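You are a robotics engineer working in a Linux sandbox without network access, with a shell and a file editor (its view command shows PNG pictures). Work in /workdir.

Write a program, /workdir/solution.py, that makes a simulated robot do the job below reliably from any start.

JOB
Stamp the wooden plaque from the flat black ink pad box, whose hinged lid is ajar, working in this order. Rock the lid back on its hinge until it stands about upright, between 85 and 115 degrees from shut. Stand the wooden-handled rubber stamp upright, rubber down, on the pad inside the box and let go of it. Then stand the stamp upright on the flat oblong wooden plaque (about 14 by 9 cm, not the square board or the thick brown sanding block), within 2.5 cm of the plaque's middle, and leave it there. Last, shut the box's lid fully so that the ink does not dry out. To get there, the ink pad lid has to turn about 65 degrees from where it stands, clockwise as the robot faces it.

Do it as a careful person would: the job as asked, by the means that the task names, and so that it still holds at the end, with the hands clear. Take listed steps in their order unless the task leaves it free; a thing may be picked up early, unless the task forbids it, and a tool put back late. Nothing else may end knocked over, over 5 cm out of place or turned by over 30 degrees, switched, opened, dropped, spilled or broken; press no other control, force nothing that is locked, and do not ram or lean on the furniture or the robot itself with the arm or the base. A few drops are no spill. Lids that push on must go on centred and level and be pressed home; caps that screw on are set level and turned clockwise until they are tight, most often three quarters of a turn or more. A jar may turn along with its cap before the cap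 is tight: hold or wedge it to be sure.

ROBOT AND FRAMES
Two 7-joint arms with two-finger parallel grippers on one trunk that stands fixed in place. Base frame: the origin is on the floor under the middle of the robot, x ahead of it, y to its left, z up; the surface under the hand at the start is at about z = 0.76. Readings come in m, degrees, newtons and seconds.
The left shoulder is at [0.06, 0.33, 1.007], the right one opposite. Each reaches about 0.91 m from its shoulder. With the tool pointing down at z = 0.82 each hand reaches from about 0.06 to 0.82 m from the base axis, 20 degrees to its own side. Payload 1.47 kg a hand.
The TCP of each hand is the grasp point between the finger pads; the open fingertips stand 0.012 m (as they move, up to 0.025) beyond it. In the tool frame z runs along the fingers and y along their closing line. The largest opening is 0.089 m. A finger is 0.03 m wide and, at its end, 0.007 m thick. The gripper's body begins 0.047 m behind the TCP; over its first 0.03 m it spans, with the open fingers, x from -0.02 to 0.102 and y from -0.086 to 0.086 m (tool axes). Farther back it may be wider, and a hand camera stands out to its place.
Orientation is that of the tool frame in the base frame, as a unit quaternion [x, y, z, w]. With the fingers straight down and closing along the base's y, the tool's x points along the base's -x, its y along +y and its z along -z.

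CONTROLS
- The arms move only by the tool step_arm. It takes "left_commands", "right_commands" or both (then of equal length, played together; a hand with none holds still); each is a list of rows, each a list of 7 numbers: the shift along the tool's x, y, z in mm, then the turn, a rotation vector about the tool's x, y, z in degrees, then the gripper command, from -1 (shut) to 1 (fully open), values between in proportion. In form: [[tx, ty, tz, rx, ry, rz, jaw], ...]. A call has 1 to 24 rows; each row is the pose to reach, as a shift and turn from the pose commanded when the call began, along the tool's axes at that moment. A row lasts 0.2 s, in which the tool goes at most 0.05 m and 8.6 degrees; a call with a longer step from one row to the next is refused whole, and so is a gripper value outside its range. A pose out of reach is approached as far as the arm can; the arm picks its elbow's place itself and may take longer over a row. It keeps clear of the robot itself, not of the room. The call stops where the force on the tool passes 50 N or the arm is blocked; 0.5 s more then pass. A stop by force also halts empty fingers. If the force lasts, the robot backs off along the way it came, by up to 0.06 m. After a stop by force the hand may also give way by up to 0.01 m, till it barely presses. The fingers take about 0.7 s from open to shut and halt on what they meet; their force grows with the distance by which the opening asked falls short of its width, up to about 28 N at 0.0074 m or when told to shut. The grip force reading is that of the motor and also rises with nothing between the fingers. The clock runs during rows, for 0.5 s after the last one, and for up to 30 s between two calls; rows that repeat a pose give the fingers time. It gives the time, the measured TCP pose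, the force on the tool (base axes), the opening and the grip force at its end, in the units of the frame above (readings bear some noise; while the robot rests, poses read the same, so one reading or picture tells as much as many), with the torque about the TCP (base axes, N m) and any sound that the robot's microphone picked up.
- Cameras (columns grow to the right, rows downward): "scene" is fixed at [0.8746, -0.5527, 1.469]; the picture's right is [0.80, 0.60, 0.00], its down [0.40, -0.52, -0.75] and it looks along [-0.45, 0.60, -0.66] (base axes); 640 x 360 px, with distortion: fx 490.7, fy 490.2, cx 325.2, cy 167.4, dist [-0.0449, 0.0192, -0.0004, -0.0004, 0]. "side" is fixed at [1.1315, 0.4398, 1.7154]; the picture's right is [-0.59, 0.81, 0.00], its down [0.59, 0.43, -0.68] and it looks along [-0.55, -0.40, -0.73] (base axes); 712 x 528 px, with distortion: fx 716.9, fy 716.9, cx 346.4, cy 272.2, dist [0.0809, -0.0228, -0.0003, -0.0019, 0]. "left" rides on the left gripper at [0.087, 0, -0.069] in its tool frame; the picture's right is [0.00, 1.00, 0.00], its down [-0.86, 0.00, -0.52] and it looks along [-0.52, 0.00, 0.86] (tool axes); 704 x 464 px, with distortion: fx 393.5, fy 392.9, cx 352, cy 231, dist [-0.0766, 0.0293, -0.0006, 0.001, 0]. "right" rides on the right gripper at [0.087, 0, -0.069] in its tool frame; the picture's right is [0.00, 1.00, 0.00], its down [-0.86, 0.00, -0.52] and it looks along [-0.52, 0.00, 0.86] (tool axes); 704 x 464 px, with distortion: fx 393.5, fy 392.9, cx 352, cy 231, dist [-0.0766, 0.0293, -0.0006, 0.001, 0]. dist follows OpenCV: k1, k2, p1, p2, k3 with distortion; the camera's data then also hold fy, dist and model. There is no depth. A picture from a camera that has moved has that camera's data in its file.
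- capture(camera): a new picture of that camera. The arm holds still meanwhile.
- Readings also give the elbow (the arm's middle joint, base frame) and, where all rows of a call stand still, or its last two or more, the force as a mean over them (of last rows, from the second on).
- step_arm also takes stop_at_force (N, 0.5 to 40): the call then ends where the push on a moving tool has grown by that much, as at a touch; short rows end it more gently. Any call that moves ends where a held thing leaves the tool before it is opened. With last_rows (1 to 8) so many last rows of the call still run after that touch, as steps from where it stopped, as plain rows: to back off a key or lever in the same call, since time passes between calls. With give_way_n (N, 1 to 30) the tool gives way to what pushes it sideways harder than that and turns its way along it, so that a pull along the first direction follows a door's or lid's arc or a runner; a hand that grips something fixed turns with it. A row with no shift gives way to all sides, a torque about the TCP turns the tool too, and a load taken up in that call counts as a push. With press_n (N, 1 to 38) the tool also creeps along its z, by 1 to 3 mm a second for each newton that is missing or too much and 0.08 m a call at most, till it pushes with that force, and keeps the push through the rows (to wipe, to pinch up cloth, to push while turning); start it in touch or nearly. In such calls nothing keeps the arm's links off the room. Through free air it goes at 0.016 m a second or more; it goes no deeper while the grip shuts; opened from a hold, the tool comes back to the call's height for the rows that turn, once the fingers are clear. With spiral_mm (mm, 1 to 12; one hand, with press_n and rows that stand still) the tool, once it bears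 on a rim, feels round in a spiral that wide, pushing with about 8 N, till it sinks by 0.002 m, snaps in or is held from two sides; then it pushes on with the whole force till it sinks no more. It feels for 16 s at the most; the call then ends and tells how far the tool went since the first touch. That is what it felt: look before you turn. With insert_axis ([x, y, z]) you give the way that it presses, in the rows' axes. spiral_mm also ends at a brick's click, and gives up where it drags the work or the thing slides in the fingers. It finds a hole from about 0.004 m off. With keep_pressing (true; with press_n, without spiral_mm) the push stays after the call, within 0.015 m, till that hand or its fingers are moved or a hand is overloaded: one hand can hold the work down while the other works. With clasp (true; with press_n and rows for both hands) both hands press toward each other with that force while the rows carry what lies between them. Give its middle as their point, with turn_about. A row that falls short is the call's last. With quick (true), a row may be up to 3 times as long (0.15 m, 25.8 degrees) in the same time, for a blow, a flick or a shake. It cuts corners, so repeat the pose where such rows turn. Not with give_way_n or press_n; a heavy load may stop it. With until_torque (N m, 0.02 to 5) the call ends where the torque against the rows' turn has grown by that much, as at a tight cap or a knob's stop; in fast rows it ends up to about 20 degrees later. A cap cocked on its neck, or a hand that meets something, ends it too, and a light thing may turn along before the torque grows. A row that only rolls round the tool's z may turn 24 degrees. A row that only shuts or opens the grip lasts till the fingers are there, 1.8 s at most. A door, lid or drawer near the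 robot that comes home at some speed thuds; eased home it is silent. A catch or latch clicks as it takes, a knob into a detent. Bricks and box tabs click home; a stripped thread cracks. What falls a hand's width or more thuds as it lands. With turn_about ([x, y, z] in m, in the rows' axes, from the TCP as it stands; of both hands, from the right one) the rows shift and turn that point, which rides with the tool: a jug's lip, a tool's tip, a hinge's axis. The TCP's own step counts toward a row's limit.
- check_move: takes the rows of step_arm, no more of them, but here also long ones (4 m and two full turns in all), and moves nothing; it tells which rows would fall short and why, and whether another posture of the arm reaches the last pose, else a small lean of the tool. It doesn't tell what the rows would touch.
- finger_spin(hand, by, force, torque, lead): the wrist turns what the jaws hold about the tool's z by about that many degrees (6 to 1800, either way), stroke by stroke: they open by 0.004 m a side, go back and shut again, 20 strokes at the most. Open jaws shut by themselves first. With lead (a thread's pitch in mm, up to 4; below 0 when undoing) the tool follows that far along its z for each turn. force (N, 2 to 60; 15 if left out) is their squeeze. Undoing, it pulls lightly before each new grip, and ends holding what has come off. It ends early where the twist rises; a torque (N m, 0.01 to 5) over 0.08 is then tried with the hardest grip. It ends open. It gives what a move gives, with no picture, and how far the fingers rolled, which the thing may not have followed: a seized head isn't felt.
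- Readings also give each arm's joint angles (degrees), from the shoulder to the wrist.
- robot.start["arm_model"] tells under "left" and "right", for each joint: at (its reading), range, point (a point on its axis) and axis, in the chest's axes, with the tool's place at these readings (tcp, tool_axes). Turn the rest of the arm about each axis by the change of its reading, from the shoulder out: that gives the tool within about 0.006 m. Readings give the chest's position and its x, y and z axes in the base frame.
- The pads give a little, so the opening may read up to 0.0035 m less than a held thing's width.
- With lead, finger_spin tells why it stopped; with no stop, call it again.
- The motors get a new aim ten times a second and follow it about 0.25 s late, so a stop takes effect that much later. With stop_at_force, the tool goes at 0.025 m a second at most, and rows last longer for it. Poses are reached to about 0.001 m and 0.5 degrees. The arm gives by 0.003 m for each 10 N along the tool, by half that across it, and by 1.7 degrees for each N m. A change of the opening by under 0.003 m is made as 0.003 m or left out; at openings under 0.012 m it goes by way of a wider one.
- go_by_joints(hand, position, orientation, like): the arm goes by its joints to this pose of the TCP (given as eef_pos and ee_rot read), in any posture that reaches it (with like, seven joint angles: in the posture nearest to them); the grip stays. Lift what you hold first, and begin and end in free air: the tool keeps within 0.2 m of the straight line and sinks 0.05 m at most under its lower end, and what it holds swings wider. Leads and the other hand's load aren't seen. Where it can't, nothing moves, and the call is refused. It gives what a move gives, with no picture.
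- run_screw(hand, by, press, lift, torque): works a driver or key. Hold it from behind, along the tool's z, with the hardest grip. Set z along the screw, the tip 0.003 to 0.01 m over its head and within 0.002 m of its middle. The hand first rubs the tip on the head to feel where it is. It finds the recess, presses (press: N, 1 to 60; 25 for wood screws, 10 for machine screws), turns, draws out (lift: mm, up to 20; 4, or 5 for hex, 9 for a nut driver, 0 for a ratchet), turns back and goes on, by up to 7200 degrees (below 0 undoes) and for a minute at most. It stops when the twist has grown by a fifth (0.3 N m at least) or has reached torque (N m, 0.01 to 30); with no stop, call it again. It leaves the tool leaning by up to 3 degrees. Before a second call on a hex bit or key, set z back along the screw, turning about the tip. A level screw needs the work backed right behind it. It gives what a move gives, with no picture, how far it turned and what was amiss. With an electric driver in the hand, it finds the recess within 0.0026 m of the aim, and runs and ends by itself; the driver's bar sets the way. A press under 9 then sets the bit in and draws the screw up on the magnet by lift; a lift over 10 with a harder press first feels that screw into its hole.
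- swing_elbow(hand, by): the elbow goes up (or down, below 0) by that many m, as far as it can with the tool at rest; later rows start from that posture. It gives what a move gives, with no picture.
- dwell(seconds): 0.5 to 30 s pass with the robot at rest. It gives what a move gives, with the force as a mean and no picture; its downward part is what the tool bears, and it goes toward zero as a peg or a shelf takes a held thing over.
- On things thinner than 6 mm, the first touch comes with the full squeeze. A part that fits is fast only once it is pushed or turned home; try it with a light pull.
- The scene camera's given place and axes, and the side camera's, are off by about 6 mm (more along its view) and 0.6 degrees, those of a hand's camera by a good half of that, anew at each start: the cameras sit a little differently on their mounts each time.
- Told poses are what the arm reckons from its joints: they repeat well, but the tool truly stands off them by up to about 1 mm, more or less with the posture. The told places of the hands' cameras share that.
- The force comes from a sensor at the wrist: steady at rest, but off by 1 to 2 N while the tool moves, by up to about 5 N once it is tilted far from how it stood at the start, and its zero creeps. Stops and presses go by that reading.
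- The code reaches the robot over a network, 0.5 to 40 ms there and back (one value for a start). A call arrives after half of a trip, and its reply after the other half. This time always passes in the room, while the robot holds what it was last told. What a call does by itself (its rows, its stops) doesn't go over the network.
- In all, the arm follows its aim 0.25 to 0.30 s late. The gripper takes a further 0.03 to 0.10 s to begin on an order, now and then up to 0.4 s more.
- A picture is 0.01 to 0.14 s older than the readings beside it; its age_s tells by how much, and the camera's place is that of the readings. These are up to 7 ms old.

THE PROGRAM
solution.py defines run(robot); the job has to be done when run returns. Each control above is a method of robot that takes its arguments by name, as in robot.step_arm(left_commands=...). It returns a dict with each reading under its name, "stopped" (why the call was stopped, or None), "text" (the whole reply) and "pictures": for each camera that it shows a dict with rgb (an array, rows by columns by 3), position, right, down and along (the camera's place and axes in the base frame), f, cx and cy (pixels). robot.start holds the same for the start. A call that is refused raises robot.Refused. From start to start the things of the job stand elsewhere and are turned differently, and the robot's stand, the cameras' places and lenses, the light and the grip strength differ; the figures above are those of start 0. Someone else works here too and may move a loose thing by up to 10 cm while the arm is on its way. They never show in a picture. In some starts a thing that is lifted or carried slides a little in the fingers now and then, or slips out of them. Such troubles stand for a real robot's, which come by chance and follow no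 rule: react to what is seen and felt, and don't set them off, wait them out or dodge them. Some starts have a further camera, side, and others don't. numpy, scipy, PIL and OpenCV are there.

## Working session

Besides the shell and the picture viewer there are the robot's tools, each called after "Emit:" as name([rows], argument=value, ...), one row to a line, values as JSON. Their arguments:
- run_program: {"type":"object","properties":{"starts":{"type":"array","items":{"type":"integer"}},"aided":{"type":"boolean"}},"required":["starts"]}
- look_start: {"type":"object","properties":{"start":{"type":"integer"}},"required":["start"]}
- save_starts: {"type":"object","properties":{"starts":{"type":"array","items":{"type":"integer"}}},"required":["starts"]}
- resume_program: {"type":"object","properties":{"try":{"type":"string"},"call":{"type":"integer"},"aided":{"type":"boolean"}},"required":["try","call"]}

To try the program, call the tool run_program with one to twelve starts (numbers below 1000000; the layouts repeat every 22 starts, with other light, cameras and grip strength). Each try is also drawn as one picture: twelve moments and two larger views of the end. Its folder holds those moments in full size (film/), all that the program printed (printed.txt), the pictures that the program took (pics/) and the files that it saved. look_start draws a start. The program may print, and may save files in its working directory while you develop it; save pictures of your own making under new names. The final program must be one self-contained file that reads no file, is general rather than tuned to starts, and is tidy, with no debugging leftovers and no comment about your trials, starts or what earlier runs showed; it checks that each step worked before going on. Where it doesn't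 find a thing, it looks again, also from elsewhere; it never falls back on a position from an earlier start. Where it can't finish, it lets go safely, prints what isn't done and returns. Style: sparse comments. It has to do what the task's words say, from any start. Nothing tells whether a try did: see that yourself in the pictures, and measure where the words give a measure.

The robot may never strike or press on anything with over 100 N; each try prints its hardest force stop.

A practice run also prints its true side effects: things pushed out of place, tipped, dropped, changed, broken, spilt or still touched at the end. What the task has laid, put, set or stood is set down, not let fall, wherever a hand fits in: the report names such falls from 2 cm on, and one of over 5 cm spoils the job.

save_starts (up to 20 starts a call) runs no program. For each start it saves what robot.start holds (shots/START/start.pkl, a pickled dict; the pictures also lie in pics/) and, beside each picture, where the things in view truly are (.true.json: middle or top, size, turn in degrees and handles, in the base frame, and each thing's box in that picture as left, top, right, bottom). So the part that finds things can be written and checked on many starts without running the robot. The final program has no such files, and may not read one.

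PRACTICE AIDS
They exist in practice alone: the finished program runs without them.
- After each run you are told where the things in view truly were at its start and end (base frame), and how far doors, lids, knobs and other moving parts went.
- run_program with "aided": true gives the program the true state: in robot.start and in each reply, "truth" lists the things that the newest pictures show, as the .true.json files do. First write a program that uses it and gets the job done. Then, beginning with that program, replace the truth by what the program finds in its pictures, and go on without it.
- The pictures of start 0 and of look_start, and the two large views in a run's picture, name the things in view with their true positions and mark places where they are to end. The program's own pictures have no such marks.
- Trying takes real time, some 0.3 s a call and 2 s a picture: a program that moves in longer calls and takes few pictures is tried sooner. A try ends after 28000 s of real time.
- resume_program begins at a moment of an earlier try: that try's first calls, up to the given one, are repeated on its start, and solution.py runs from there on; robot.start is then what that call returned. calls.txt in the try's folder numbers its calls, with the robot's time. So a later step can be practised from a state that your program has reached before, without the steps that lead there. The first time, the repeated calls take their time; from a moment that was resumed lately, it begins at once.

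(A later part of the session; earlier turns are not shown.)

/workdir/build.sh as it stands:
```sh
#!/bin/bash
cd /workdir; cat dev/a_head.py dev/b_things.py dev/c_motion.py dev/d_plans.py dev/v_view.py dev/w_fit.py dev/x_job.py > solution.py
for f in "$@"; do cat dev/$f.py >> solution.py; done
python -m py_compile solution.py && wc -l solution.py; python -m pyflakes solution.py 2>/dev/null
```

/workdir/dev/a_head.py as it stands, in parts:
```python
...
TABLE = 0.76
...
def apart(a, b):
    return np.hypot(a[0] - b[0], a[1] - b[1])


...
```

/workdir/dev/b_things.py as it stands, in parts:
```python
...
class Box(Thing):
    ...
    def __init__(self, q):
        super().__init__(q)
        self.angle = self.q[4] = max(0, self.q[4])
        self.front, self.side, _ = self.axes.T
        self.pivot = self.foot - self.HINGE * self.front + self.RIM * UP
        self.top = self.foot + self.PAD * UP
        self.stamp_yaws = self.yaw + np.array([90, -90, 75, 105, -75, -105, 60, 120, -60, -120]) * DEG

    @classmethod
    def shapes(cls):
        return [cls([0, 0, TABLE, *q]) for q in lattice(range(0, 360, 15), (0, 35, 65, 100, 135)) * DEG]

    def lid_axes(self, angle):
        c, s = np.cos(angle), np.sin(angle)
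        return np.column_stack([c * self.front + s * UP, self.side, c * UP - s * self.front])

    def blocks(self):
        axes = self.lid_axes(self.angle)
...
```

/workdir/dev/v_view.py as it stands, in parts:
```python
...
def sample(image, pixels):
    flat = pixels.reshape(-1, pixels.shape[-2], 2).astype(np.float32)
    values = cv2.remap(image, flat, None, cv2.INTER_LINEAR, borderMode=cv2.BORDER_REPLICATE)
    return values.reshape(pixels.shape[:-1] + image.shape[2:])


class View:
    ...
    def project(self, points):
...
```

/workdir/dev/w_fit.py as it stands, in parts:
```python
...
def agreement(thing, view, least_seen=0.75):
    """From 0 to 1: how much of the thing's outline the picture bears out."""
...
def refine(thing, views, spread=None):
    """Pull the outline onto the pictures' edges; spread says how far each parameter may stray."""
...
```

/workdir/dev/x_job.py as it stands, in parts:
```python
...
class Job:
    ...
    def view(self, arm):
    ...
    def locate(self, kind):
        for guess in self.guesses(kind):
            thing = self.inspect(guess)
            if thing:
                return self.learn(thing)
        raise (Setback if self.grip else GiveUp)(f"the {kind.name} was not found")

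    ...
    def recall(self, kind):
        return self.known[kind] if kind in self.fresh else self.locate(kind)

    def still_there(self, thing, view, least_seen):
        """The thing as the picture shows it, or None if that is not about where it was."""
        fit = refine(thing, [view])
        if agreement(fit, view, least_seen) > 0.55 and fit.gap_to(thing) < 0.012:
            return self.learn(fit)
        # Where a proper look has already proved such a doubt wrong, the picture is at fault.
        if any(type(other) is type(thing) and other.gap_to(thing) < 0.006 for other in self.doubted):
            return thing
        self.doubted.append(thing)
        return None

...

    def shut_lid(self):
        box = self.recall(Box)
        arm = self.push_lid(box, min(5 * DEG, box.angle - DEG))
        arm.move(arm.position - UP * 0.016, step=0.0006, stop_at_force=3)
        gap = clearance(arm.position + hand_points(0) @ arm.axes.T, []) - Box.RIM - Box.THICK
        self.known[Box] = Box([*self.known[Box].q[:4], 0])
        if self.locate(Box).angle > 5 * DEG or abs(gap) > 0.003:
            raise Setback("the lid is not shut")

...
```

```bash
cd /workdir && cat dev/c_motion.py dev/d_plans.py
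```

```text
# ---------------------------------------------------------------- arms

MAX_OPENING = 0.089
TIP = 0.025
TRAVEL = TABLE + 0.17
CAMERA_PLACE = np.array([0.087, 0.0, -0.069])


def fingertip(opening):
    """How far the fingertips stand beyond the TCP; they swing back as the jaws open."""
    return TIP - 0.013 * (opening / MAX_OPENING) ** 3.5


def hand_points(opening):
    """Points on the fingers, their links and the gripper's body, in the tool frame."""
    half, tip = opening / 2, fingertip(opening)
    across = (-0.015, 0, 0.015)
    parts = [lattice(across, (half, half + 0.007), np.linspace(tip - 0.021, tip, 6)),
             lattice(across, (half + 0.016,), np.linspace(tip - 0.045, tip - 0.022, 4)),
             lattice(across, (half + 0.015, half + 0.03), (tip - 0.06, tip - 0.05)),
             lattice((-0.02, 0, 0.02), np.linspace(0, 0.086, 6), (-0.047,)),
             lattice(np.linspace(0.035, 0.102, 5), (0, 0.018, 0.035), (-0.047,)),
             lattice((-0.04, 0.102), (0, 0.025, 0.05), (-0.08, -0.11))]
    points = np.vstack(parts)
    return np.vstack([points, points * [1, -1, 1]])


def clearance(points, solids):
    """Least distance of the points from blocks given as (middle, axes, half sizes)."""
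    least = points[:, 2].min() - TABLE
    for middle, axes, half in solids:
        excess = np.abs((points - middle) @ axes) - half
        distance = np.linalg.norm(np.maximum(excess, 0), axis=1) + np.minimum(excess.max(axis=1), 0)
        least = min(least, distance.min())
    return least


def crowding(poses, opening, solids, margin=0.02):
    """Cost of coming near the solids, and of the gripper's body hanging low among other things."""
    shape = hand_points(opening)
    points = np.vstack([p + shape @ R.T for p, R in poses])
    gap = clearance(points, solids)
    if gap < 0.003:
        return np.inf
    body = points[np.tile(shape[:, 2] < -0.045, len(poses)), 2].min() - TABLE
    return 3 * max(0, 1 - gap / margin) ** 2 + (max(0, 0.10 - body) / 0.03) ** 2


class Arm:
    def __init__(self, robot, name):
        self.robot, self.name = robot, name
        self.jaw = 1.0
        self.reading = robot.start
        model = robot.start["arm_model"][name]
        joints, z = np.array(model["point"]), np.array(model["tool_axes"])[2]
        self.shoulder = robot.start["chest position"] + joints[1] @ np.array(robot.start["chest axes"])
        self.span = np.linalg.norm(joints[3] - joints[1]) + np.linalg.norm(joints[5] - joints[3])
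        to_tcp = model["tcp"] - joints[5]
        self.wrist_back = abs(to_tcp @ z)
        self.wrist_aside = np.sqrt(to_tcp @ to_tcp - self.wrist_back ** 2)
        self.outward = np.sign(self.shoulder[1])
        yaw = self.outward * 30 * DEG
        self.rest = at_height(self.shoulder + 0.44 * heading(yaw), TABLE + 0.27), tool_axes(yaw)
        self.signs = np.sign([model["axis"][0][2], -z @ model["axis"][6]])

    @property
    def position(self):
        return np.array(self.reading[self.name + "_eef_pos"])

    @property
    def axes(self):
        return Rotation.from_quat(self.reading[self.name + "_ee_rot"]).as_matrix()

    @property
    def opening(self):
        return self.reading[self.name + "_opening"]

    def wrist(self, p, R):
        """How far the arm has to stretch for a pose, and how far its last joint has to roll."""
        x, y, z = (p - self.wrist_back * R[:, 2] - self.shoulder) @ R
        return np.hypot(np.hypot(x, y) - self.wrist_aside, z), np.arctan2(y, x)

    def strain(self, poses):
        """Cost of holding these poses in turn; infinite if one is out of reach."""
        stretch, roll = np.array([self.wrist(p, R) for p, R in poses]).T
        spare, roll = self.span - stretch.max(), np.abs(np.unwrap(roll)).max()
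        if spare < 0.012 or stretch.min() < 0.25 or roll > 155 * DEG:
            return np.inf
        return (2 * max(0, 1 - spare / 0.06) ** 2 + (max(0, roll - 90 * DEG) / (50 * DEG)) ** 2
                + (max(0, 0.33 - stretch.min()) / 0.08) ** 2)

    def rows(self, poses):
        p0, R0 = self.position, self.axes
        rows, last = [], np.zeros(3)
        for p, R in poses:
            vector = turn_vector(R0.T @ R) / DEG
            if np.linalg.norm(vector - last) > 180:
                vector -= 360 * unit(vector)
            last = vector
            rows.append([*map(float, (p - p0) @ R0 * 1000), *map(float, vector), self.jaw])
        return rows

    def between(self, start, end, step=0.04, swing=7 * DEG):
        """Poses on the straight way to end, turning the way round that the last joint allows."""
        (p0, R0), (p1, R1) = start, end
        expected = (bearing(p1 - self.shoulder) - bearing(p0 - self.shoulder)
                    + self.wrist(p1, R1)[1] - self.wrist(p0, R0)[1])
        yaw = wrap(bearing(R1[:, 0]) - bearing(R0[:, 0]))
        if abs(yaw) > 20 * DEG:
            yaw = expected + wrap(yaw - expected)
        rest = turn_vector(turn(-UP * yaw) @ R1 @ R0.T)
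        count = int(np.ceil(max(1, np.linalg.norm(p1 - p0) / step, (abs(yaw) + np.linalg.norm(rest)) / swing)))
        return [(p0 + (p1 - p0) * t, turn(UP * yaw * t) @ turn(rest * t) @ R0)
                for t in np.arange(1, count + 1) / count]

    def through(self, waypoints, **pace):
        poses = [(self.position, self.axes)]
        for pose in waypoints:
            poses += self.between(poses[-1], pose, **pace)
        return poses[1:]

    def can_follow(self, waypoints):
        poses = self.through(waypoints)
        picks = np.unique(np.linspace(0, len(poses) - 1, 24).round().astype(int))
        try:
            reply = self.robot.check_move(**{self.name + "_commands": self.rows([poses[i] for i in picks])})
        except self.robot.Refused:
            return False
        return "fall short" not in reply["text"]

    def follow(self, poses, **options):
        """Returns why the move was stopped, or None."""
        for i in range(0, len(poses), 24):
            rows = self.rows(poses[i:i + 24])
            self.reading = self.robot.step_arm(**{self.name + "_commands": rows}, **options)
            if self.reading["stopped"]:
                return self.reading["stopped"]
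        return None

    def move(self, p, R=None, step=0.04, swing=7 * DEG, **options):
        return self.follow(self.through([(p, self.axes if R is None else R)], step=step, swing=swing), **options)

    def set_opening(self, opening):
        jaw = float(np.clip(2 * opening / MAX_OPENING - 1, -1, 1))
        if jaw != self.jaw:
            self.jaw = jaw
            self.reading = self.robot.step_arm(**{self.name + "_commands": [[0, 0, 0, 0, 0, 0, jaw]] * 3})

    def rise(self, height=TRAVEL):
        p = self.position
        if p[2] < height - 0.005:
            self.move(at_height(p, height), step=0.03)

    def travel(self, waypoints):
        """Go to the first pose through free air, in a posture from which the others can follow."""
        p, R = waypoints[0]
        if apart(p, self.position) < 0.02 and np.allclose(R, self.axes, atol=0.1):
            way = [(p, R)]
        else:
            self.rise()
            way = [(at_height(p, max(p[2], TRAVEL)), R), (p, R)]
        if not self.can_follow(way + waypoints[1:]):
            self.rise(TRAVEL + 0.05)
            way = [(p, R)]
            if not (self.change_posture(at_height(p, max(p[2], TRAVEL + 0.05)), R) and self.can_follow(waypoints)):
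                return False
        self.follow(self.through(way))
        return np.linalg.norm(self.position - p) < 0.006

    def change_posture(self, p, R):
        like = [self.signs[0] * bearing(p - self.shoulder) / DEG, 25, 0, 95, 0, 60,
                self.signs[1] * self.wrist(p, R)[1] / DEG]
        try:
            self.reading = self.robot.go_by_joints(
                hand=self.name, position=p.tolist(), orientation=Rotation.from_matrix(R).as_quat().tolist(),
                like=[float(angle) for angle in like])
        except self.robot.Refused:
            return False
        return not self.reading["stopped"]

    @property
    def parked(self):
        return np.linalg.norm(self.position - self.rest[0]) < 0.02

    def park(self):
        if not self.parked:
            self.travel([self.rest])


# ---------------------------------------------------------------- plans

LID_OPEN = 100 * DEG
OVERLAP = 0.014
GRIP_OPENING = 0.056
CARRY = TABLE + 0.032


def cheapest(options, count=4):
    """The best few of (cost, ...) tuples."""
    return sorted((o for o in options if np.isfinite(o[0])), key=lambda o: o[0])[:count]


def raised(pose, height):
    return pose[0] + UP * height, pose[1]


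def viewpoints(arms, target, toward, slant, solids, grip=None):
    """Hand poses that show the target above the fingers, at a slant from the direction toward."""
    options = []
    sight = unit([-0.28 if grip else -0.40, 0, 0.92])
    wanted = -np.cos(slant) * UP - np.sin(slant) * heading(toward)
    for arm in [grip.arm] if grip else arms:
        outward = bearing(target - arm.shoulder)
        turns = lattice(range(-135, 136, 15), (-10, 5, 23, 38, 52), (-25, 0, 25)) * DEG
        if grip:
            choices = [(0, grip.pose(target, yaw)[1]) for yaw in Spot.stamp_yaws]
        else:
            choices = [(0.3 * abs(yaw) + abs(side), tool_axes(outward + yaw, lean, side)) for yaw, lean, side in turns]
        for cost, R in choices:
            ray = R @ sight
            p = target - 0.27 * ray - R @ CAMERA_PLACE
            p -= ray * max(0, (p[2] - (TRAVEL if grip else TABLE + 0.14)) / min(ray[2], -0.1))
            cost += arm.strain([(p, R), (at_height(p, max(p[2], TRAVEL)), R)])
            cost += (np.arccos(np.clip(ray @ wanted, -1, 1)) / (12 * DEG)) ** 2
            if np.isfinite(cost):
                blocked = clearance(target - np.arange(0.03, 0.15, 0.01)[:, None] * ray, solids) < 0.015
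                options.append((cost + 20 * blocked + 0.5 * arm.parked, arm, [(p, R)]))
    return cheapest(options)


def finger_on_lid(box, angle, R, opening):
    """TCP at which the shut fingers touch the lid, from inside when opening, else from outside."""
    along, _, normal = box.lid_axes(angle).T
    down = unit(R[:, 2] - box.side * (R[:, 2] @ box.side))
    facing = np.sign(R[:, 0] @ box.front) * (-1 if opening else 1)
    if opening:
        tip = box.pivot + box.LID * along + OVERLAP * down
        tip -= normal * max(0, OVERLAP * down @ normal - box.HOLLOW)
    else:
        edge = box.pivot + box.LID * along + box.THICK * normal
        tip = edge + OVERLAP * (down if down @ normal > 0 else -along)
    p = tip - R @ [0.015 * facing, 0, TIP]
    if not opening:
        ends = p + lattice((-0.015, 0.015), (-0.007, 0.007), (TIP,)) @ R.T
        p += normal * max(0, box.THICK - ((ends - box.pivot) @ normal).min())
    return p


def lid_strokes(arms, box, end, solids):
    """Ways to push the lid to the angle end: hover, start, first touch, ..., last touch."""
    opening = end > box.angle
    angles = np.linspace(box.angle, end, int(np.ceil(abs(end - box.angle) / (3 * DEG))) + 1)
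    away = box.front * (1 if opening else -1)
    options = []
    for ramp, side, flip in lattice((22, 12, 0, -12, -24), (0, -15, 15, -28, 28, -40, 40), (0, 1)):
        R = tool_axes(box.yaw + np.pi, ramp * DEG, side * DEG) @ turn(UP * np.pi * flip)
        touches = [(finger_on_lid(box, angle, R, opening), R) for angle in angles]
        start = touches[0][0] + 0.012 * away
        if not opening:
            start += 0.008 * box.lid_axes(box.angle)[:, 2] * (box.angle < 70 * DEG)
        hover = start - 0.07 * (R[:, 2] if opening and ramp > 0 else -UP)
        poses = [(hover, R), (start, R)] + touches
        cost = crowding(poses[:2] + touches[::4] + touches[-1:], 0, solids) + (side / 30) ** 2
        body = hand_points(0)
        body = body[body[:, 2] < -0.03]
        for angle, (p, _) in list(zip(angles, touches))[::4]:
            if clearance(p + body @ R.T, Box([*box.q[:4], angle]).blocks()) < 0.004:
                cost = np.inf
        # A lid that is low is lifted on the slope of the fingers, so that the box is not shoved along.
        cost += ((22 - ramp) / 14) ** 2 if opening and box.angle < 60 * DEG else (ramp / 20) ** 2
        options += [(cost + arm.strain(poses + [raised(poses[-1], 0.07)]), arm, poses) for arm in arms]
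    return cheapest(options)


class Grip:
    """How the stamp lies in a hand that takes it by the knob."""

    def __init__(self, arm, stamp, p, R):
        self.arm, self.origin = arm, (p, R)
        self.foot, self.axes = (stamp.foot - p) @ R, R.T @ stamp.axes
        self.parts = [(part - p) @ R for part in stamp.parts()]

    def pose(self, foot, yaw):
        """The hand's pose at which the stamp stands upright at foot."""
        R = turn(UP * yaw) @ self.axes.T
        return foot - R @ self.foot, R

    def lifted(self, pose):
        """The pose raised or lowered till the knob is at carrying height."""
        p, R = pose
        knob = p + R @ (self.foot + Stamp.KNOB_AT * self.axes[:, 2])
        return raised(pose, CARRY + Stamp.KNOB_AT - knob[2])


def pose_cost(arm, pose, solids):
    cost = arm.strain([pose, raised(pose, 0.07)])
    return cost + crowding([pose], GRIP_OPENING, solids) if np.isfinite(cost) else cost


def grips(arms, stamp, solids):
    if stamp.tilt < 45 * DEG:
        choices = lattice(np.arange(0, 360, 15) + stamp.yaw / DEG, (0, 12, 22, 30, 38, 46)) * DEG
    else:
        choices = lattice(np.array([0, 180]) + bearing(stamp.axes[:, 2]) / DEG, range(-30, 71, 10)) * DEG
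    fingers = hand_points(GRIP_OPENING)
    fingers = fingers[fingers[:, 2] > 0]
    options = []
    for arm, (yaw, lean) in itertools.product(arms, choices):
        R = tool_axes(yaw, lean)
        p = stamp.knob - 0.003 * R[:, 2]
        p = p + UP * max(0, 0.004 - clearance(p + fingers @ R.T, []))
        cost = pose_cost(arm, (p, R), solids) + ((lean - 15 * DEG) / (25 * DEG)) ** 2
        if np.isfinite(cost):
            options.append((cost, Grip(arm, stamp, p, R)))
    return options


def placings(grip, site, solids, axes_now):
    """Hand poses that stand the held stamp on the site, with their costs."""
    options = []
    for yaw in site.stamp_yaws:
        p, R = grip.pose(site.top, yaw)
        askew = abs(wrap(yaw - site.stamp_yaws[0], np.pi)) / (20 * DEG)
        cost = pose_cost(grip.arm, (p, R), solids) + askew ** 2 * (1 if isinstance(site, Box) else 0.03)
        options.append((cost + 0.2 * abs(wrap(bearing(R[:, 1]) - bearing(axes_now[:, 1]))), (p, R)))
    return cheapest(options, 3)


def transfers(arms, stamp, site, solids):
    """Ways to take the stamp and stand it on the site: (cost, grip, the hand's pose there)."""
    return cheapest([(cost + more, grip, end) for cost, grip in grips(arms, stamp, solids)
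                     for more, end in placings(grip, site, solids, grip.origin[1])[:1]], 6)


def carry_route(grip, start, end, box, clutter):
    """Waypoints from start to end on which the hand and the stamp pass the raised lid, low if they can."""
    shape = np.vstack([*grip.parts[:2], np.vstack(grip.parts[2:])[::4], hand_points(Stamp.KNOB_WIDTH)])
    posts = [at_height(box.foot + f * box.front + s * box.side, end[0][2])
             for f, s in ((0.09, 0), (0.02, 0.11), (0.02, -0.11), (-0.08, 0.12), (-0.08, -0.12))]
    high = TABLE + Box.RIM + Box.LID + 0.02 - CARRY
    routes = [[raised(start, high), raised(end, high), end]]
    for stops in ((), (0,), (1,), (2,), (3, 1), (4, 2), (1, 3), (2, 4)):
        points = [posts[i] for i in stops] + [end[0]]
        routes += [[(p, start[1] if i < leg else end[1]) for i, p in enumerate(points)] for leg in range(len(points))]
    options = []
    for route in routes:
        poses = [start]
        for pose in route:
            poses += grip.arm.between(poses[-1], pose, 0.015, 10 * DEG)
        gap = clearance(np.vstack([p + shape @ R.T for p, R in poses]), box.blocks()[1:])
        track = np.array([p for p, _ in poses])
        steps = np.linalg.norm(np.diff(track, axis=0), axis=1)
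        cost = 5 * steps.sum() + grip.arm.strain(poses) + 5 * max(0, 1 - gap / 0.02) ** 2 + 50 * (gap < 0.005)
        options.append((cost + (6 if route is routes[0] else 30 * steps @ clutter.at(track[1:])), route))
    return min(options, key=lambda option: option[0])[1]
```

```bash
cd /workdir && cat dev/v_view.py dev/w_fit.py
```

```text
# ---------------------------------------------------------------- seeing

CAMERA_AXES = np.array([[0, 1, 0], [-0.8556, 0, -0.5177], [-0.5177, 0, 0.8556]]).T
# Outline of one open finger in the tool frame: pairs of ends, listed with the finger to their right.
FINGER_EDGES = 0.001 * np.array([
    [(15, 47.5, 10.9), (15, 51.5, 10.9)], [(15, 52.1, 10), (15, 52.2, -3)], [(15, 53.2, -9), (15, 53.3, -24)],
    [(-11, 44.5, 10.7), (10, 44.5, 10.75)], [(-14.4, 44.5, -16), (-14.15, 44.5, 6)]])


def ramp(values, low, high):
    return np.clip((values - low) / (high - low), 0, 1)


def sample(image, pixels):
    flat = pixels.reshape(-1, pixels.shape[-2], 2).astype(np.float32)
    values = cv2.remap(image, flat, None, cv2.INTER_LINEAR, borderMode=cv2.BORDER_REPLICATE)
    return values.reshape(pixels.shape[:-1] + image.shape[2:])


class View:
    """A picture with its camera's geometry and maps of what is dark and what is wood."""

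    def __init__(self, picture, mount=np.zeros(6), opening=None):
        self.picture, self.opening = picture, opening
        self.told_axes = np.column_stack([picture[key] for key in ("right", "down", "along")])
        self.correct(mount)
        rgb = cv2.GaussianBlur(np.float32(picture["rgb"]), (0, 0), 0.8)
        self.size = np.array(rgb.shape[1::-1])
        pixels = self.project(lattice(np.arange(0.4, 0.95, 0.01), np.arange(-0.6, 0.6, 0.01), (TABLE,)))
        pixels = pixels[self.framed(pixels)]
        colours = sample(rgb, pixels) if len(pixels) > 200 else rgb[::8, ::8].reshape(-1, 3)
        colours = colours[colours[:, 2] >= np.percentile(colours[:, 2], 55)]
        self.colour = rgb / np.float32(np.median(colours, axis=0) + 1)
        red, blue = self.colour[..., 0], self.colour[..., 2]
        self.warmth = (red - blue) / (red + 0.15)
        self.maps = {"wood": ramp(self.warmth, 0.08, 0.20) * ramp(red, 0.22, 0.40)}
        self.maps["dark"] = (1 - ramp(red, 0.48, 0.72)) * (1 - self.maps["wood"])
        self.steps = {"wood": 4 * np.clip(self.warmth, 0, 0.26), "dark": -2 * np.minimum(red, 0.9)}
        self.tone = np.log(self.colour + 0.1)
        grain = np.linalg.norm(self.tone - np.roll(self.tone, (2, 2), (0, 1)), axis=2)
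        self.roughness = np.float32(cv2.medianBlur(np.uint8(255 * np.minimum(grain, 1)), 31)) / 255
        self.busy = np.max([*self.maps.values(), ramp(cv2.GaussianBlur(grain, (0, 0), 3), 0.09, 0.18)], axis=0)
        self.hidden = np.zeros(red.shape, np.uint8)
        if opening is not None:
            self.hide_fingers()

    def correct(self, mount):
        self.place = self.picture["position"] + self.told_axes @ mount[:3]
        self.axes = self.told_axes @ turn(mount[3:])

    def from_tool(self, points):
        return self.picture["position"] + (points - CAMERA_PLACE) @ CAMERA_AXES @ self.told_axes.T

    def project(self, points):
        local = (points - self.place) @ self.axes
        depth = np.maximum(local[..., 2], 0.01)
        x, y = np.clip(local[..., 0] / depth, -2, 2), np.clip(local[..., 1] / depth, -2, 2)
        k1, k2, p1, p2, k3 = self.picture.get("dist", np.zeros(5))
        r = x * x + y * y
        bounded = np.minimum(r, 1.3)
        gain = 1 + bounded * (k1 + bounded * (k2 + bounded * k3))
        f = self.picture["f"]
        u = f * (x * gain + 2 * p1 * x * y + p2 * (r + 2 * x * x))
        v = self.picture.get("fy", f) * (y * gain + 2 * p2 * x * y + p1 * (r + 2 * y * y))
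        return np.stack([u + self.picture["cx"], v + self.picture["cy"]], axis=-1)

    def framed(self, pixels):
        return ((pixels > 3) & (pixels < self.size - 4)).all(axis=-1)

    def hide(self, points):
        hull = cv2.convexHull(np.int32(self.project(points).round()))
        cv2.fillConvexPoly(self.hidden, hull, 1)
        cv2.polylines(self.hidden, [hull], True, 1, 9)

    def hide_fingers(self):
        half, tip = self.opening / 2, fingertip(self.opening)
        for sign in (-1, 1):
            for outer, front, back in ((0.009, 0, 0.045), (0.017, 0.02, 0.045), (0.024, 0.038, 0.07),
                                       (0.04, 0.05, 0.07)):
                corners = lattice((-0.016, 0.016), (sign * half, sign * (half + outer)), (tip - front, tip - back))
                self.hide(self.from_tool(corners))


def edge_offsets(image, pixels, normals, reach):
    """Distance along each outward normal to the nearest strong fall of the image, and its height."""
    steps = np.arange(-reach - 3, reach + 4)
    profile = sample(image, pixels[:, None] + steps[:, None] * normals[:, None])
    fall = (profile[:, :-4] + profile[:, 1:-3] - profile[:, 3:-1] - profile[:, 4:]) / 2
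    if fall.ndim == 3:
        fall = np.linalg.norm(fall, axis=2)
    middle = fall[:, 1:-1]
    peaks = (middle >= fall[:, :-2]) & (middle >= fall[:, 2:])
    best = np.argmax(np.minimum(middle, 0.8) * peaks * np.exp(-0.7 * (steps[3:-3] / reach) ** 2), axis=1)
    rows = np.arange(len(pixels))
    before, at, after = (fall[rows, best + k] for k in range(3))
    fraction = np.clip(0.5 * (after - before) / np.maximum(2 * at - before - after, 1e-6), -0.5, 0.5)
    return best - reach + fraction, at * peaks[rows, best]


def slopes(function, q):
    value = function(q)
    return value, np.stack([(function(q + 1e-5 * e) - value) / 1e-5 for e in np.eye(len(q))], axis=-1)


def finger_outline(view):
    along = np.linspace(0, 1, 10)[:, None, None]
    points, normals = [], []
    for sign in (-1, 1):
        edges = FINGER_EDGES * [1, sign, 1]
        ends = view.project(view.from_tool(edges))
        run = ends[:, 1] - ends[:, 0]
        normal = sign * run[:, ::-1] * [1, -1] / np.linalg.norm(run, axis=1, keepdims=True)
        points.append((edges[:, 0] * (1 - along) + edges[:, 1] * along).reshape(-1, 3))
        normals.append(np.tile(normal, (len(along), 1)))
    return view.from_tool(np.vstack(points)), np.vstack(normals)


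def fit_mount(view):
    """How a hand camera sits on its mount, from its picture of the open fingers; and how sure that is."""
    def pixels_at(mount):
        view.correct(mount)
        return view.project(points)

    mount = np.zeros(6)
    view.correct(mount)
    points, normals = finger_outline(view)
    image = -2 * np.minimum(view.colour[..., 0], 0.8)
    shifts = lattice(range(-32, 33, 2), range(-32, 33, 2))
    shifted = view.project(points) + shifts[:, None]
    contrast = sample(image, shifted - 4 * normals) - sample(image, shifted + 4 * normals)
    depth = np.median((points - view.place) @ view.axes[:, 2])
    mount[:2] = -shifts[contrast.mean(axis=1).argmax()] * depth / view.picture["f"]
    prior = np.diag(np.array([0.002] * 3 + [0.3 * DEG] * 3) ** -2.0)
    for reach in (10, 8, 5, 3, 3):
        pixels, change = slopes(pixels_at, mount)
        offsets, heights = edge_offsets(image, pixels, normals, reach)
        weights = ramp(heights, 0.15, 0.5) / (1 + (3 * offsets / reach) ** 2) * view.framed(pixels)
        J = np.einsum("ni,nik->nk", normals, change)
        mount = mount + np.linalg.solve(J.T * weights @ J + prior, J.T * weights @ offsets - prior @ mount)
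    view.correct(mount)
    return mount, np.mean((np.abs(offsets) < 1) & (heights > 0.3))


def outline(thing, view, count):
    """Points on the visible edges as weights over the vertices; their normals, rim flags and groups."""
    parts = thing.parts()
    pixels = view.project(np.vstack(parts))
    hulls, first = [], 0
    for part in parts:
        ring = first + cv2.convexHull(np.float32(pixels[first:first + len(part)]), returnPoints=False).ravel()
        run = pixels[np.roll(ring, -1)] - pixels[ring]
        length = np.linalg.norm(run, axis=1) + 1e-9
        hulls.append((ring, length, run[:, ::-1] * [1, -1] / length[:, None],
                      np.linalg.norm(part.mean(axis=0) - view.place)))
        first += len(part)
    spacing = sum(hull[1].sum() for hull in hulls) / count
    found = []
    for index, (ring, length, normal, depth) in enumerate(hulls):
        place = np.interp(np.arange(spacing / 2, length.sum(), spacing), np.r_[0, np.cumsum(length)],
                          np.arange(len(ring) + 1))
        edge = np.minimum(place.astype(int), len(ring) - 1)
        mix = np.zeros((len(edge), len(pixels)))
        mix[np.arange(len(edge)), ring[edge]] = 1 - (place - edge)
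        mix[np.arange(len(edge)), np.roll(ring, -1)[edge]] += place - edge
        keep, rim = np.ones((2, len(edge)), bool)
        for k, (other, _, sides, other_depth) in enumerate(hulls):
            if k != index:
                # Of two edges that coincide, the earlier part's counts.
                out = (mix @ pixels @ sides.T - (pixels[other] * sides).sum(axis=1)).max(axis=1)
                outside = out > (1 if k < index else -1)
                rim &= outside
                keep &= outside | (out < -1) & (thing.shade == "wood" and depth < other_depth)
        found.append((mix[keep], normal[edge][keep], rim[keep], np.full(keep.sum(), thing.GROUPS[index])))
    return [np.concatenate(column) for column in zip(*found)]


def in_sight(thing, view, pixels, inner):
    """Which outline points are neither out of the picture nor behind the fingers or another thing."""
    other = view.maps["dark" if thing.shade == "wood" else "wood"]
    return view.framed(pixels) & (sample(view.hidden, pixels) == 0) & (sample(other, inner) < 0.6)


def edge_evidence(thing, view, pixels, normals, rim, reach):
    """Where the picture's edges lie along the normals, and how clear they are."""
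    offsets, heights = edge_offsets(view.steps[thing.shade], pixels, normals, reach)
    tone_offsets, tone_heights = edge_offsets(view.tone, pixels, normals, reach)
    clear = ramp(heights, 0.15, 0.4)
    tone_clear = thing.trust_in_tone * ramp(tone_heights - 1.5 * sample(view.roughness, pixels), 0.02, 0.14)
    # Against the same shade there is only a change of tone to go by.
    alike = sample(view.maps[thing.shade], pixels + (reach + 2) * normals) > 0.7
    by_tone = ~rim | alike & (tone_clear >= clear)
    return np.where(by_tone, tone_offsets, offsets), np.where(by_tone, tone_clear, clear)


def pixels_per_metre(view, point):
    return view.picture["f"] / max(0.05, (point - view.place) @ view.axes[:, 2])


def pooled(thing, support, seen, groups, least_seen):
    """Mean support of the points in sight; each group of parts has to bear its share."""
    means = [(support * seen)[..., groups == g].sum(axis=-1)
             / np.maximum(seen[..., groups == g].sum(axis=-1), least_seen * max(np.sum(groups == g), len(groups) / 6))
             for g in set(thing.GROUPS)]
    return np.prod(means, axis=0) ** (1 / len(means))


def agreement(thing, view, least_seen=0.75):
    """From 0 to 1: how much of the thing's outline the picture bears out."""
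    mix, normals, rim, groups = outline(thing, view, 200)
    pixels = view.project(mix @ np.vstack(thing.parts()))
    offsets, strengths = edge_evidence(thing, view, pixels, normals, rim, 3)
    slack = max(1.0, 0.0007 * pixels_per_metre(view, thing.foot))
    filled = ramp(sample(view.maps[thing.shade], pixels - 3 * normals), 0.2, 0.6)
    support = filled * (0.1 + 0.9 * strengths * (1 - ramp(np.abs(offsets), slack, 2 * slack)))
    return pooled(thing, support, in_sight(thing, view, pixels, pixels - 3 * normals), groups, least_seen)


def refine(thing, views, spread=None):
    """Pull the outline onto the pictures' edges; spread says how far each parameter may stray."""
    kind, start = type(thing), thing.q
    prior = np.diag((np.array(spread or thing.SPREAD) + 1e-6) ** -2.0)
    for reach in np.array([1.4, 1.4, 1, 0.7, 0.5, 0.35, 0.35, 0.35]) * thing.grain:
        matrix, vector = prior.copy(), prior @ (start - thing.q)
        for view in views:
            mix, normals, rim, _ = outline(thing, view, 200)
            pixels, change = slopes(lambda q: view.project(mix @ np.vstack(kind(q).parts())), thing.q)
            span = max(2, round(reach * pixels_per_metre(view, thing.foot)))
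            offsets, weights = edge_evidence(thing, view, pixels, normals, rim, span)
            edges = pixels + offsets[:, None] * normals
            weights = weights * in_sight(thing, view, edges, edges - 3 * normals) / (1 + (2.5 * offsets / span) ** 2)
            J = np.einsum("ni,nik->nk", normals, change)
            matrix += 0.3 * J.T * weights @ J
            vector += 0.3 * J.T * weights @ offsets
        thing = kind(thing.q + np.linalg.solve(matrix, vector))
    return thing


def sweep(shapes, view, low, high, count):
    """Slide the shapes, given at x = y = 0, over a rectangle of the table; the best distinct places."""
    kind = type(shapes[0])
    shade = view.maps[kind.shade]
    steps = np.arange(-4.5, 5) * kind.grain
    cell, found = 10 * kind.grain, []
    square = lattice(steps, steps, (0,))
    for middle in lattice(*(np.arange(a, b + cell / 2, cell) for a, b in zip(low[:2], high[:2])), (0,)):
        places = middle + square
        margin = max(2, 0.8 * kind.grain * pixels_per_metre(view, middle + UP * TABLE))
        cores = view.project(places[:, None, None] + np.array([shape.cores for shape in shapes]))
        cores = cores.reshape(len(places), -1, 2)
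        filled = (sample(shade, cores) > 0.4) & view.framed(cores)
        for shape, likely in zip(shapes, filled.reshape(len(places), len(shapes), -1).mean(axis=2).T > 0.7):
            if not likely.any():
                continue
            mix, normals, rim, groups = outline(shape.moved(middle), view, 80)
            pixels = view.project(places[likely, None] + mix @ np.vstack(shape.parts()))
            inner, outer = pixels - margin * normals, pixels + margin * normals
            contrast = 1 - sample(shade, outer)
            if kind is Stamp:
                tone = np.linalg.norm(sample(view.tone, inner) - sample(view.tone, outer), axis=-1)
                contrast = np.maximum(contrast * rim, ramp(tone - 2 * sample(view.roughness, pixels), 0.02, 0.25))
            support = sample(shade, inner) * (0.1 + 0.9 * contrast)
            score = pooled(shape, support, in_sight(shape, view, pixels, inner), groups, 0.75)
            found += [(score[i], shape, places[likely][i]) for i in np.argsort(-score)[:10] if score[i] > 0.3]
    best = []
    for _, shape, place in sorted(found, key=lambda f: -f[0])[:1500]:
        near = [other for other in best if apart(place + shape.middle, other.middle) < 0.035]
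        if len(near) < count / 3 and len(best) < count:
            thing = shape.moved(place)
            if all(thing.gap_to(other) > 2 * kind.grain for other in near):
                best.append(thing)
    return best


def matches(kind, view, low, high, seeds=(), count=36):
    """Distinct fits within a rectangle of the table, with their agreement, the best first."""
    fits = [refine(thing, [view]) for thing in [*seeds, *sweep(kind.shapes(), view, low, high, count)]]
    best = []
    for score, fit in sorted(((agreement(fit, view), fit) for fit in fits), key=lambda f: -f[0]):
        if score > 0.4 and all(fit.gap_to(other) > kind.grain for _, other in best):
            best.append((score, fit))
    return best


def joint_fit(thing, views):
    """One fit for several pictures, each of which may be off by a little; and its mean agreement."""
    thing = refine(thing, views)
    shift = (0.002, 0.002) + (0,) * (len(thing.q) - 2)
    fits = [refine(thing, [view], shift) for view in views]
    score = np.mean([agreement(fit, view) for fit, view in zip(fits, views)])
    return score - 20 * max(0, apart(fits[0].foot, fits[-1].foot) - 0.006), type(thing)(np.mean([f.q for f in fits], axis=0))


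def slid_in_hand(held, view):
    """The held stamp's new pose if the picture shows that it has slid or turned, else None."""
    def scored(seed):
        fit = refine(seed, [view], (0.01, 0.01, 0.006, 0.3, 0.3, 0.3))
        return agreement(fit, view, 0.4) * (np.linalg.norm(fit.knob - held.knob) < 0.022), fit

    as_taken = agreement(refine(held, [view], (0.001, 0.001, 0.001, 0.02, 0.02, 0.02)), view, 0.4)
    turns = lattice((-17, 0, 17), (-17, 0, 17), (-14, 0, 14)) * DEG
    score, fit = max((scored(Stamp.posed(held.knob - UP * drop, turn(vector) @ held.axes))
                      for vector in turns for drop in (0.002, 0.01)), key=lambda f: f[0])
    return fit if score > max(0.55, as_taken + 0.05) and fit.gap_to(held) > 0.009 else None


def candidates(kind, views):
    """Where overviews of the table suggest the thing, the likeliest place first."""
    per_view = [matches(kind, view, *WORKSPACE) for view in views]

    def backing(thing):
        return sum(max([score for score, fit in fits if fit.gap_to(thing) < 0.04], default=0) ** 6
                   for fits in per_view)

    best = []
    for _, thing in sorted(itertools.chain(*per_view), key=lambda f: -backing(f[1]) - f[0]):
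        if all(apart(thing.middle, other.middle) > 0.05 for other in best):
            best.append(thing)
    return best


class Clutter:
    """Places near which no overview shows that there is free air just above the table."""
    CELL = 0.005

    def __init__(self, views):
        self.low = WORKSPACE[0] - 0.1
        xs, ys = (np.arange(a, b, self.CELL) for a, b in zip(self.low, WORKSPACE[1] + 0.1))
        self.layers = {}
        for height in (0, CARRY - TABLE):
            points = lattice(xs, ys, (TABLE + height,)).reshape(len(xs), len(ys), 3)
            taken = np.ones(points.shape[:2], np.float32)
            for view in views:
                pixels = view.project(points)
                taken = np.minimum(taken, np.where(view.framed(pixels), sample(view.busy, pixels), 1))
            disc = cv2.getStructuringElement(cv2.MORPH_ELLIPSE, (15, 15))
            self.layers[height > 0] = cv2.blur(cv2.dilate(cv2.medianBlur(np.float32(taken), 3), disc), (5, 5))

    def at(self, points, aloft=True):
        return sample(self.layers[aloft], (points[:, :2] - self.low)[:, ::-1] / self.CELL)
```

```bash
cd /workdir && cat dev/z_trace.py lg.sh sp.py ev11.py lib.py; ls runs
```

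```text
# ======== practice harness
import pickle, traceback, time
np.set_printoptions(precision=3, suppress=True, linewidth=200)
LOG = open('log.txt', 'w'); SH = []; TR = {}; DEPTH = [0]; NOW = [0, 0]; BRIEF = []
def log(*a): print('%3d %5.0f' % (NOW[1], NOW[0]), ' ' * DEPTH[0], *a, file=LOG, flush=True)
def tr(kind):
    try:
        if kind is Box: p = TR['ink pad']; return Box([*p['centre'][:2], TABLE, (p['yaw'] - 90) * DEG, TR['ink pad lid']['now'] * DEG])
        if kind is Plaque: p = TR['wooden plaque']; return Plaque([*p['centre'][:2], TABLE, p['yaw'] * DEG])
        p = TR['rubber stamp']; return Stamp([*p['centre'][:2], p['centre'][2] - 0.034, p['yaw'] * DEG, p['tilt'] * DEG, 0])
    except KeyError: return None
def fmt(x):
    if isinstance(x, Thing):
        q = x.q.copy(); q[3:] /= DEG; t = tr(type(x))
        return '%s%s%s' % (type(x).__name__, q, '' if t is None else '~%.0fmm' % (1000 * x.gap_to(t)))
    if isinstance(x, Arm): return x.name
    if isinstance(x, type): return x.__name__
    if isinstance(x, Spot): return 'Spot%s' % x.top
    if isinstance(x, (float, int, str)) or x is None: return str(round(x, 3) if isinstance(x, float) else x)
    if isinstance(x, tuple): return '(' + ' '.join(map(fmt, x)) + ')'
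    return str(x) if isinstance(x, np.ndarray) and x.size <= 3 else '.'
def traced(f, name):
    def g(*a, **k):
        log(name, *map(fmt, a[1:])); DEPTH[0] += 1
        try:
            r = f(*a, **k)
            if r is not None or name in ('inspect', 'still_there'): log('->', fmt(r))
            return r
        except (Setback, GiveUp) as e:
            if not getattr(e, 'told', 0): e.told = 1; log('!!', type(e).__name__, e); BRIEF.append('%d:%s' % (NOW[1], e))
            raise
        finally: DEPTH[0] -= 1
    return g
for n in 'survey inspect locate still_there push_lid pick_up bring_over set_down move_aside stand_stamp_on clear_hands open_lid shut_lid check_stamp'.split():
    setattr(Job, n, traced(getattr(Job, n), n))
_ag = agreement; _jf = joint_fit; _m = matches; QUIET = [0]
def agreement(t, v, ls=0.75):
    a = _ag(t, v, ls)
    if not QUIET[0]: log('agree %.2f' % a, fmt(t))
    return a
def hush(f, tell):
    def g(*a, **k):
        QUIET[0] += 1
        try: r = f(*a, **k)
        finally: QUIET[0] -= 1
        if not QUIET[0]: tell(r)
        return r
    return g
matches = hush(matches, lambda r: log('matches', *map(fmt, r[:2])))
joint_fit = hush(joint_fit, lambda r: r[0] > .6 and log('joint %.2f' % r[0], fmt(r[1])))
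candidates = hush(candidates, lambda r: log('candidates', *map(fmt, r[:3])))
class Proxy:
    def __init__(s, r): s.r = r; s.start = r.start; s.Refused = r.Refused; s.note(r.start)
    def note(s, o):
        for t in o.get('truth', []):
            if 'centre' in t:
                old = TR.get(t['name'])
                if old and t['name'] in ('ink pad', 'wooden plaque') and apart(old['centre'], t['centre']) > 0.004: log('MOVED', t['name'], old['centre'], old['yaw'], t['centre'], t['yaw'])
                TR[t['name']] = t
        NOW[0] = o.get('time_s', NOW[0])
    def __getattr__(s, n):
        def g(**k):
            NOW[1] += 1
            try: o = getattr(s.r, n)(**k)
            except s.r.Refused as e: log('REFUSED', n, str(e)[:150]); raise
            s.note(o)
            if n == 'check_move' and 'fall short' in o['text']: log('check', o['text'][:160])
            if n == 'go_by_joints': log('by joints', k['hand'])
            if n != 'check_move' and o.get('stopped'): log('stopped', o['stopped'][:70], *[np.array(o[h + '_eef_pos']) for h in ('left', 'right') if h + '_commands' in k])
            if 'heard' in o: log('heard', o['heard'])
            if n == 'capture':
                c = k['camera']; arm = [a for a in JOB[0].arms if a.name == c]; p = dict(o['pictures'][c])
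                p['rgb'] = cv2.imencode('.png', p['rgb'])[1]
                SH.append(dict(cam=c, pic=p, truth=dict(TR), call=NOW[1], opening=arm[0].opening if arm else None, mount=JOB[0].mounts.get(c, [np.zeros(6)])[0], known={k.__name__: v.q for k, v in JOB[0].known.items()}, held=JOB[0].grip and JOB[0].grip.parts))
                log('pic', len(SH) - 1, c)
            return o
        return g
JOB = []; _init = Job.__init__; _run = run
def init(s, r): JOB.append(s); _init(s, r)
Job.__init__ = init
def run(robot):
    t = time.process_time()
    try: _run(Proxy(robot))
    except Exception: print(traceback.format_exc()[-900:])
    log('mounts', {k: round(v[1], 2) for k, v in JOB[0].mounts.items()})
    print('calls %d pics %d sim %.0f cpu %.0f' % (NOW[1], len(SH), NOW[0], time.process_time() - t), BRIEF)
    pickle.dump(SH, open('shots.pkl', 'wb'))
#!/bin/bash
# lg.sh run from to
awk -v a=$2 -v b=$3 '$1>=a && $1<=b' runs/$1/log.txt | grep -v " joint \| inspect \| still_there " | sed 's/  */ /g; s/\[ /[/g; s/\([0-9]\.[0-9][0-9][0-9]\) 0\. 0\. \]/\1]/' | cut -c1-${4:-130}
exec(open('lib.py').read())
def shots(run):
    S=pickle.load(open(f'runs/{run}/shots.pkl','rb'))
    return S
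def sview(s,hide=True):
    p=dict(s['pic']); p['rgb']=cv2.imdecode(p['rgb'],1); v=View(p,s['mount'],s['opening'])
    if hide and s['held'] is not None:
        for part in s['held']: v.hide(v.from_tool(part))
    return v
if __name__=='__main__':
    ims=[];lab=[]
    for a in sys.argv[1:]:
        run,idx=a.split(':'); S=shots(run)
        for i in map(int,idx.split(',')):
            s=S[i]; v=sview(s); im=v.picture['rgb'][:,:,::-1].copy()
            if s['held'] is not None:
                for part in s['held']: cv2.polylines(im,[cv2.convexHull(np.int32(v.project(v.from_tool(part))))],True,(0,0,255),1)
            ims.append(im); lab.append(f'{run[4:]} #{i} {s["opening"]}')
            st=s['truth'].get('rubber stamp'); print(lab[-1],st and (st['centre'],st['tilt']))
    mont(ims,3,560,370,'m.png',lab)
src=open('sp.py').read(); exec(src[:src.index("if __name__")])
src=open('dev/w_fit.py').read(); a=src.index('def slid_in_hand'); b=src.index('def candidates'); exec(src[a:b].replace("    return fit if score","    return as_taken,score,fit\n    return fit if score"))
for run in sorted(sum([glob.glob('runs/'+g) for g in sys.argv[1:]],[])):
    for i,s in enumerate(shots(run[5:])):
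        if s['held'] is None or s['opening'] is None: continue
        v=sview(s,False); P=v.from_tool(np.vstack(s['held'])); Q=np.vstack(Stamp.SHAPE); R=Rotation.align_vectors(P-P.mean(0),Q-Q.mean(0))[0].as_matrix()
        held=Stamp.posed(P.mean(0)+R@([0,0,.057]-Q.mean(0)),R); t0=time.time(); a,sc,f=slid_in_hand(held,v); T=s['truth']['rubber stamp']; mid=lambda x:x.foot+.034*x.axes[:,2]
        print(run[9:],i,'asis %.2f best %.2f gap %.0f tilt %.0f/%d'%(a,sc,f.gap_to(held)*1e3,f.tilt/DEG,T['tilt']),'err',(mid(f)-T['centre'])*1e3,'was',(mid(held)-T['centre'])*1e3,'%.1fs'%(time.time()-t0))
import pickle,glob,json,sys,time,os
from mont import mont
def dbg(*a): pass
def note(*a): pass
for f in ('a_head','b_things','c_motion','d_plans','v_view','w_fit'):
    if os.path.exists(f'/workdir/dev/{f}.py'): exec(compile(open(f'/workdir/dev/{f}.py').read(),f,'exec'))
np.set_printoptions(precision=2,suppress=True,linewidth=160)
def tbox(T): p=T['ink pad']; return Box([*p['centre'][:2],TABLE,(p['yaw']-90)*DEG,T['ink pad lid']['now']*DEG])
def tstamp(T): p=T['rubber stamp']; return Stamp([*p['centre'][:2],p['centre'][2]-0.034,p['yaw']*DEG,0,0])
def tplaque(T): p=T['wooden plaque']; return Plaque([*p['centre'][:2],TABLE,p['yaw']*DEG])
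def load(d):
    S=pickle.load(open(d+'/shots.pkl','rb')); M={}
    n=int(d.split('start')[-1]); st=pickle.load(open(f'/workdir/shots/{n}/start.pkl','rb')) if os.path.exists(f'/workdir/shots/{n}/start.pkl') else None
    for c in('left','right'):
        pics=[s['pic'] for s in S if s['cam']==c and s['opening']>0.088]+([st['pictures'][c]] if st else [])
        r=[fit_mount(View(p)) for p in pics]
        m,q=max(r,key=lambda x:x[1]); M[c]=m if q>.6 else np.zeros(6)
    return S,M
def view(s,M): return View(s['pic'],M.get(s['cam'],np.zeros(6)),s['opening'] if s['cam'] in M else None)
def err(a,b):
    d=a.q-b.q; d[3]=wrap(d[3],2*np.pi if isinstance(a,Box) else np.pi); d[:3]*=1000; d[3:]/=DEG; return d
def draw(v,things,k=2,crop=None):
    im=cv2.resize(v.picture['rgb'][:,:,::-1],None,fx=k,fy=k,interpolation=cv2.INTER_CUBIC)
    for t,col in zip(things,[(0,0,255),(0,255,0),(255,0,0),(255,0,255),(0,255,255),(255,255,0)]):
        mix,n,_,_=outline(t,v,300)
        for p in v.project(mix@np.vstack(t.parts())): cv2.circle(im,tuple(np.int32(((p+.5)*k-.5)*16).tolist()),12,col,-1,cv2.LINE_AA,4)
    if crop:
        m=np.int32(v.project(things[0].cores.mean(0))*k); m=np.clip(m,crop,np.array(im.shape[1::-1])-crop); im=im[m[1]-crop:m[1]+crop,m[0]-crop:m[0]+crop]
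    return im
003_start0
004_start9
005_start9
006_start4
007_start11
007_start13
007_start15
007_start2
007_start3
007_start5
007_start6
007_start8
008_start4
009_start0
009_start1
009_start10
009_start15
009_start2
009_start7
```

```bash
cd /workdir && python - <<'EOF'
import re
def sub(path, old, new, count=1):
    s=open(path).read(); assert s.count(old)>=1, (path, old); open(path,'w').write(s.replace(old,new,count))
s=open('dev/w_fit.py').read(); a=s.index('def slid_in_hand'); b=s.index('def candidates')
open('dev/old_slid.py','w').write(s[a:b]); open('dev/w_fit.py','w').write(s[:a]+s[b:])
s=open('dev/b_things.py').read(); a=s.index('    @classmethod\n    def posed'); b=s.index('    @classmethod\n    def shapes', a)
open('dev/old_slid.py','a').write(s[a:b]); open('dev/b_things.py','w').write(s[:a]+s[b:])
sub('dev/d_plans.py','CARRY = TABLE + 0.032','CARRY = TABLE + 0.038')
sub('dev/w_fit.py','''def sweep(''','''def shifted(thing, view):
    """The fit that only slides and turns the thing on its support."""
    return refine(thing, [view], thing.SPREAD[:4] + (0,) * (len(thing.q) - 4))


def sweep(''')
sub('dev/w_fit.py','''    return score - 20 * max(0, apart(fits[0].foot, fits[-1].foot) - 0.006), type(thing)(np.mean([f.q for f in fits], axis=0))''',
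'''    score -= 20 * max(0, apart(fits[0].foot, fits[-1].foot) - 0.006)
    return score, type(thing)(np.mean([fit.q for fit in fits], axis=0))''')
sub('dev/v_view.py','''    shifted = view.project(points) + shifts[:, None]
    contrast = sample(image, shifted - 4 * normals) - sample(image, shifted + 4 * normals)''','''    trials = view.project(points) + shifts[:, None]
    contrast = sample(image, trials - 4 * normals) - sample(image, trials + 4 * normals)''')
sub('dev/x_job.py','''        fit = refine(thing, [view])
        if agreement(fit, view, least_seen) > 0.55 and''','''        fit = shifted(thing, view)
        if agreement(fit, view, least_seen) > 0.42 and''')
sub('dev/x_job.py','''            fit = refine(thing, [view])
            if agreement(fit, view, 0.6) > thing.LIKELY''','''            fit = shifted(thing, view) if thing is site else refine(thing, [view])
            if agreement(fit, view, 0.6) > thing.LIKELY''')
sub('dev/x_job.py','''    def shut_lid(self):
        box = self.recall(Box)''','''    def shut_lid(self):
        box = self.locate(Box)''')
EOF
./build.sh z_trace
```

```text
1306 solution.py
```

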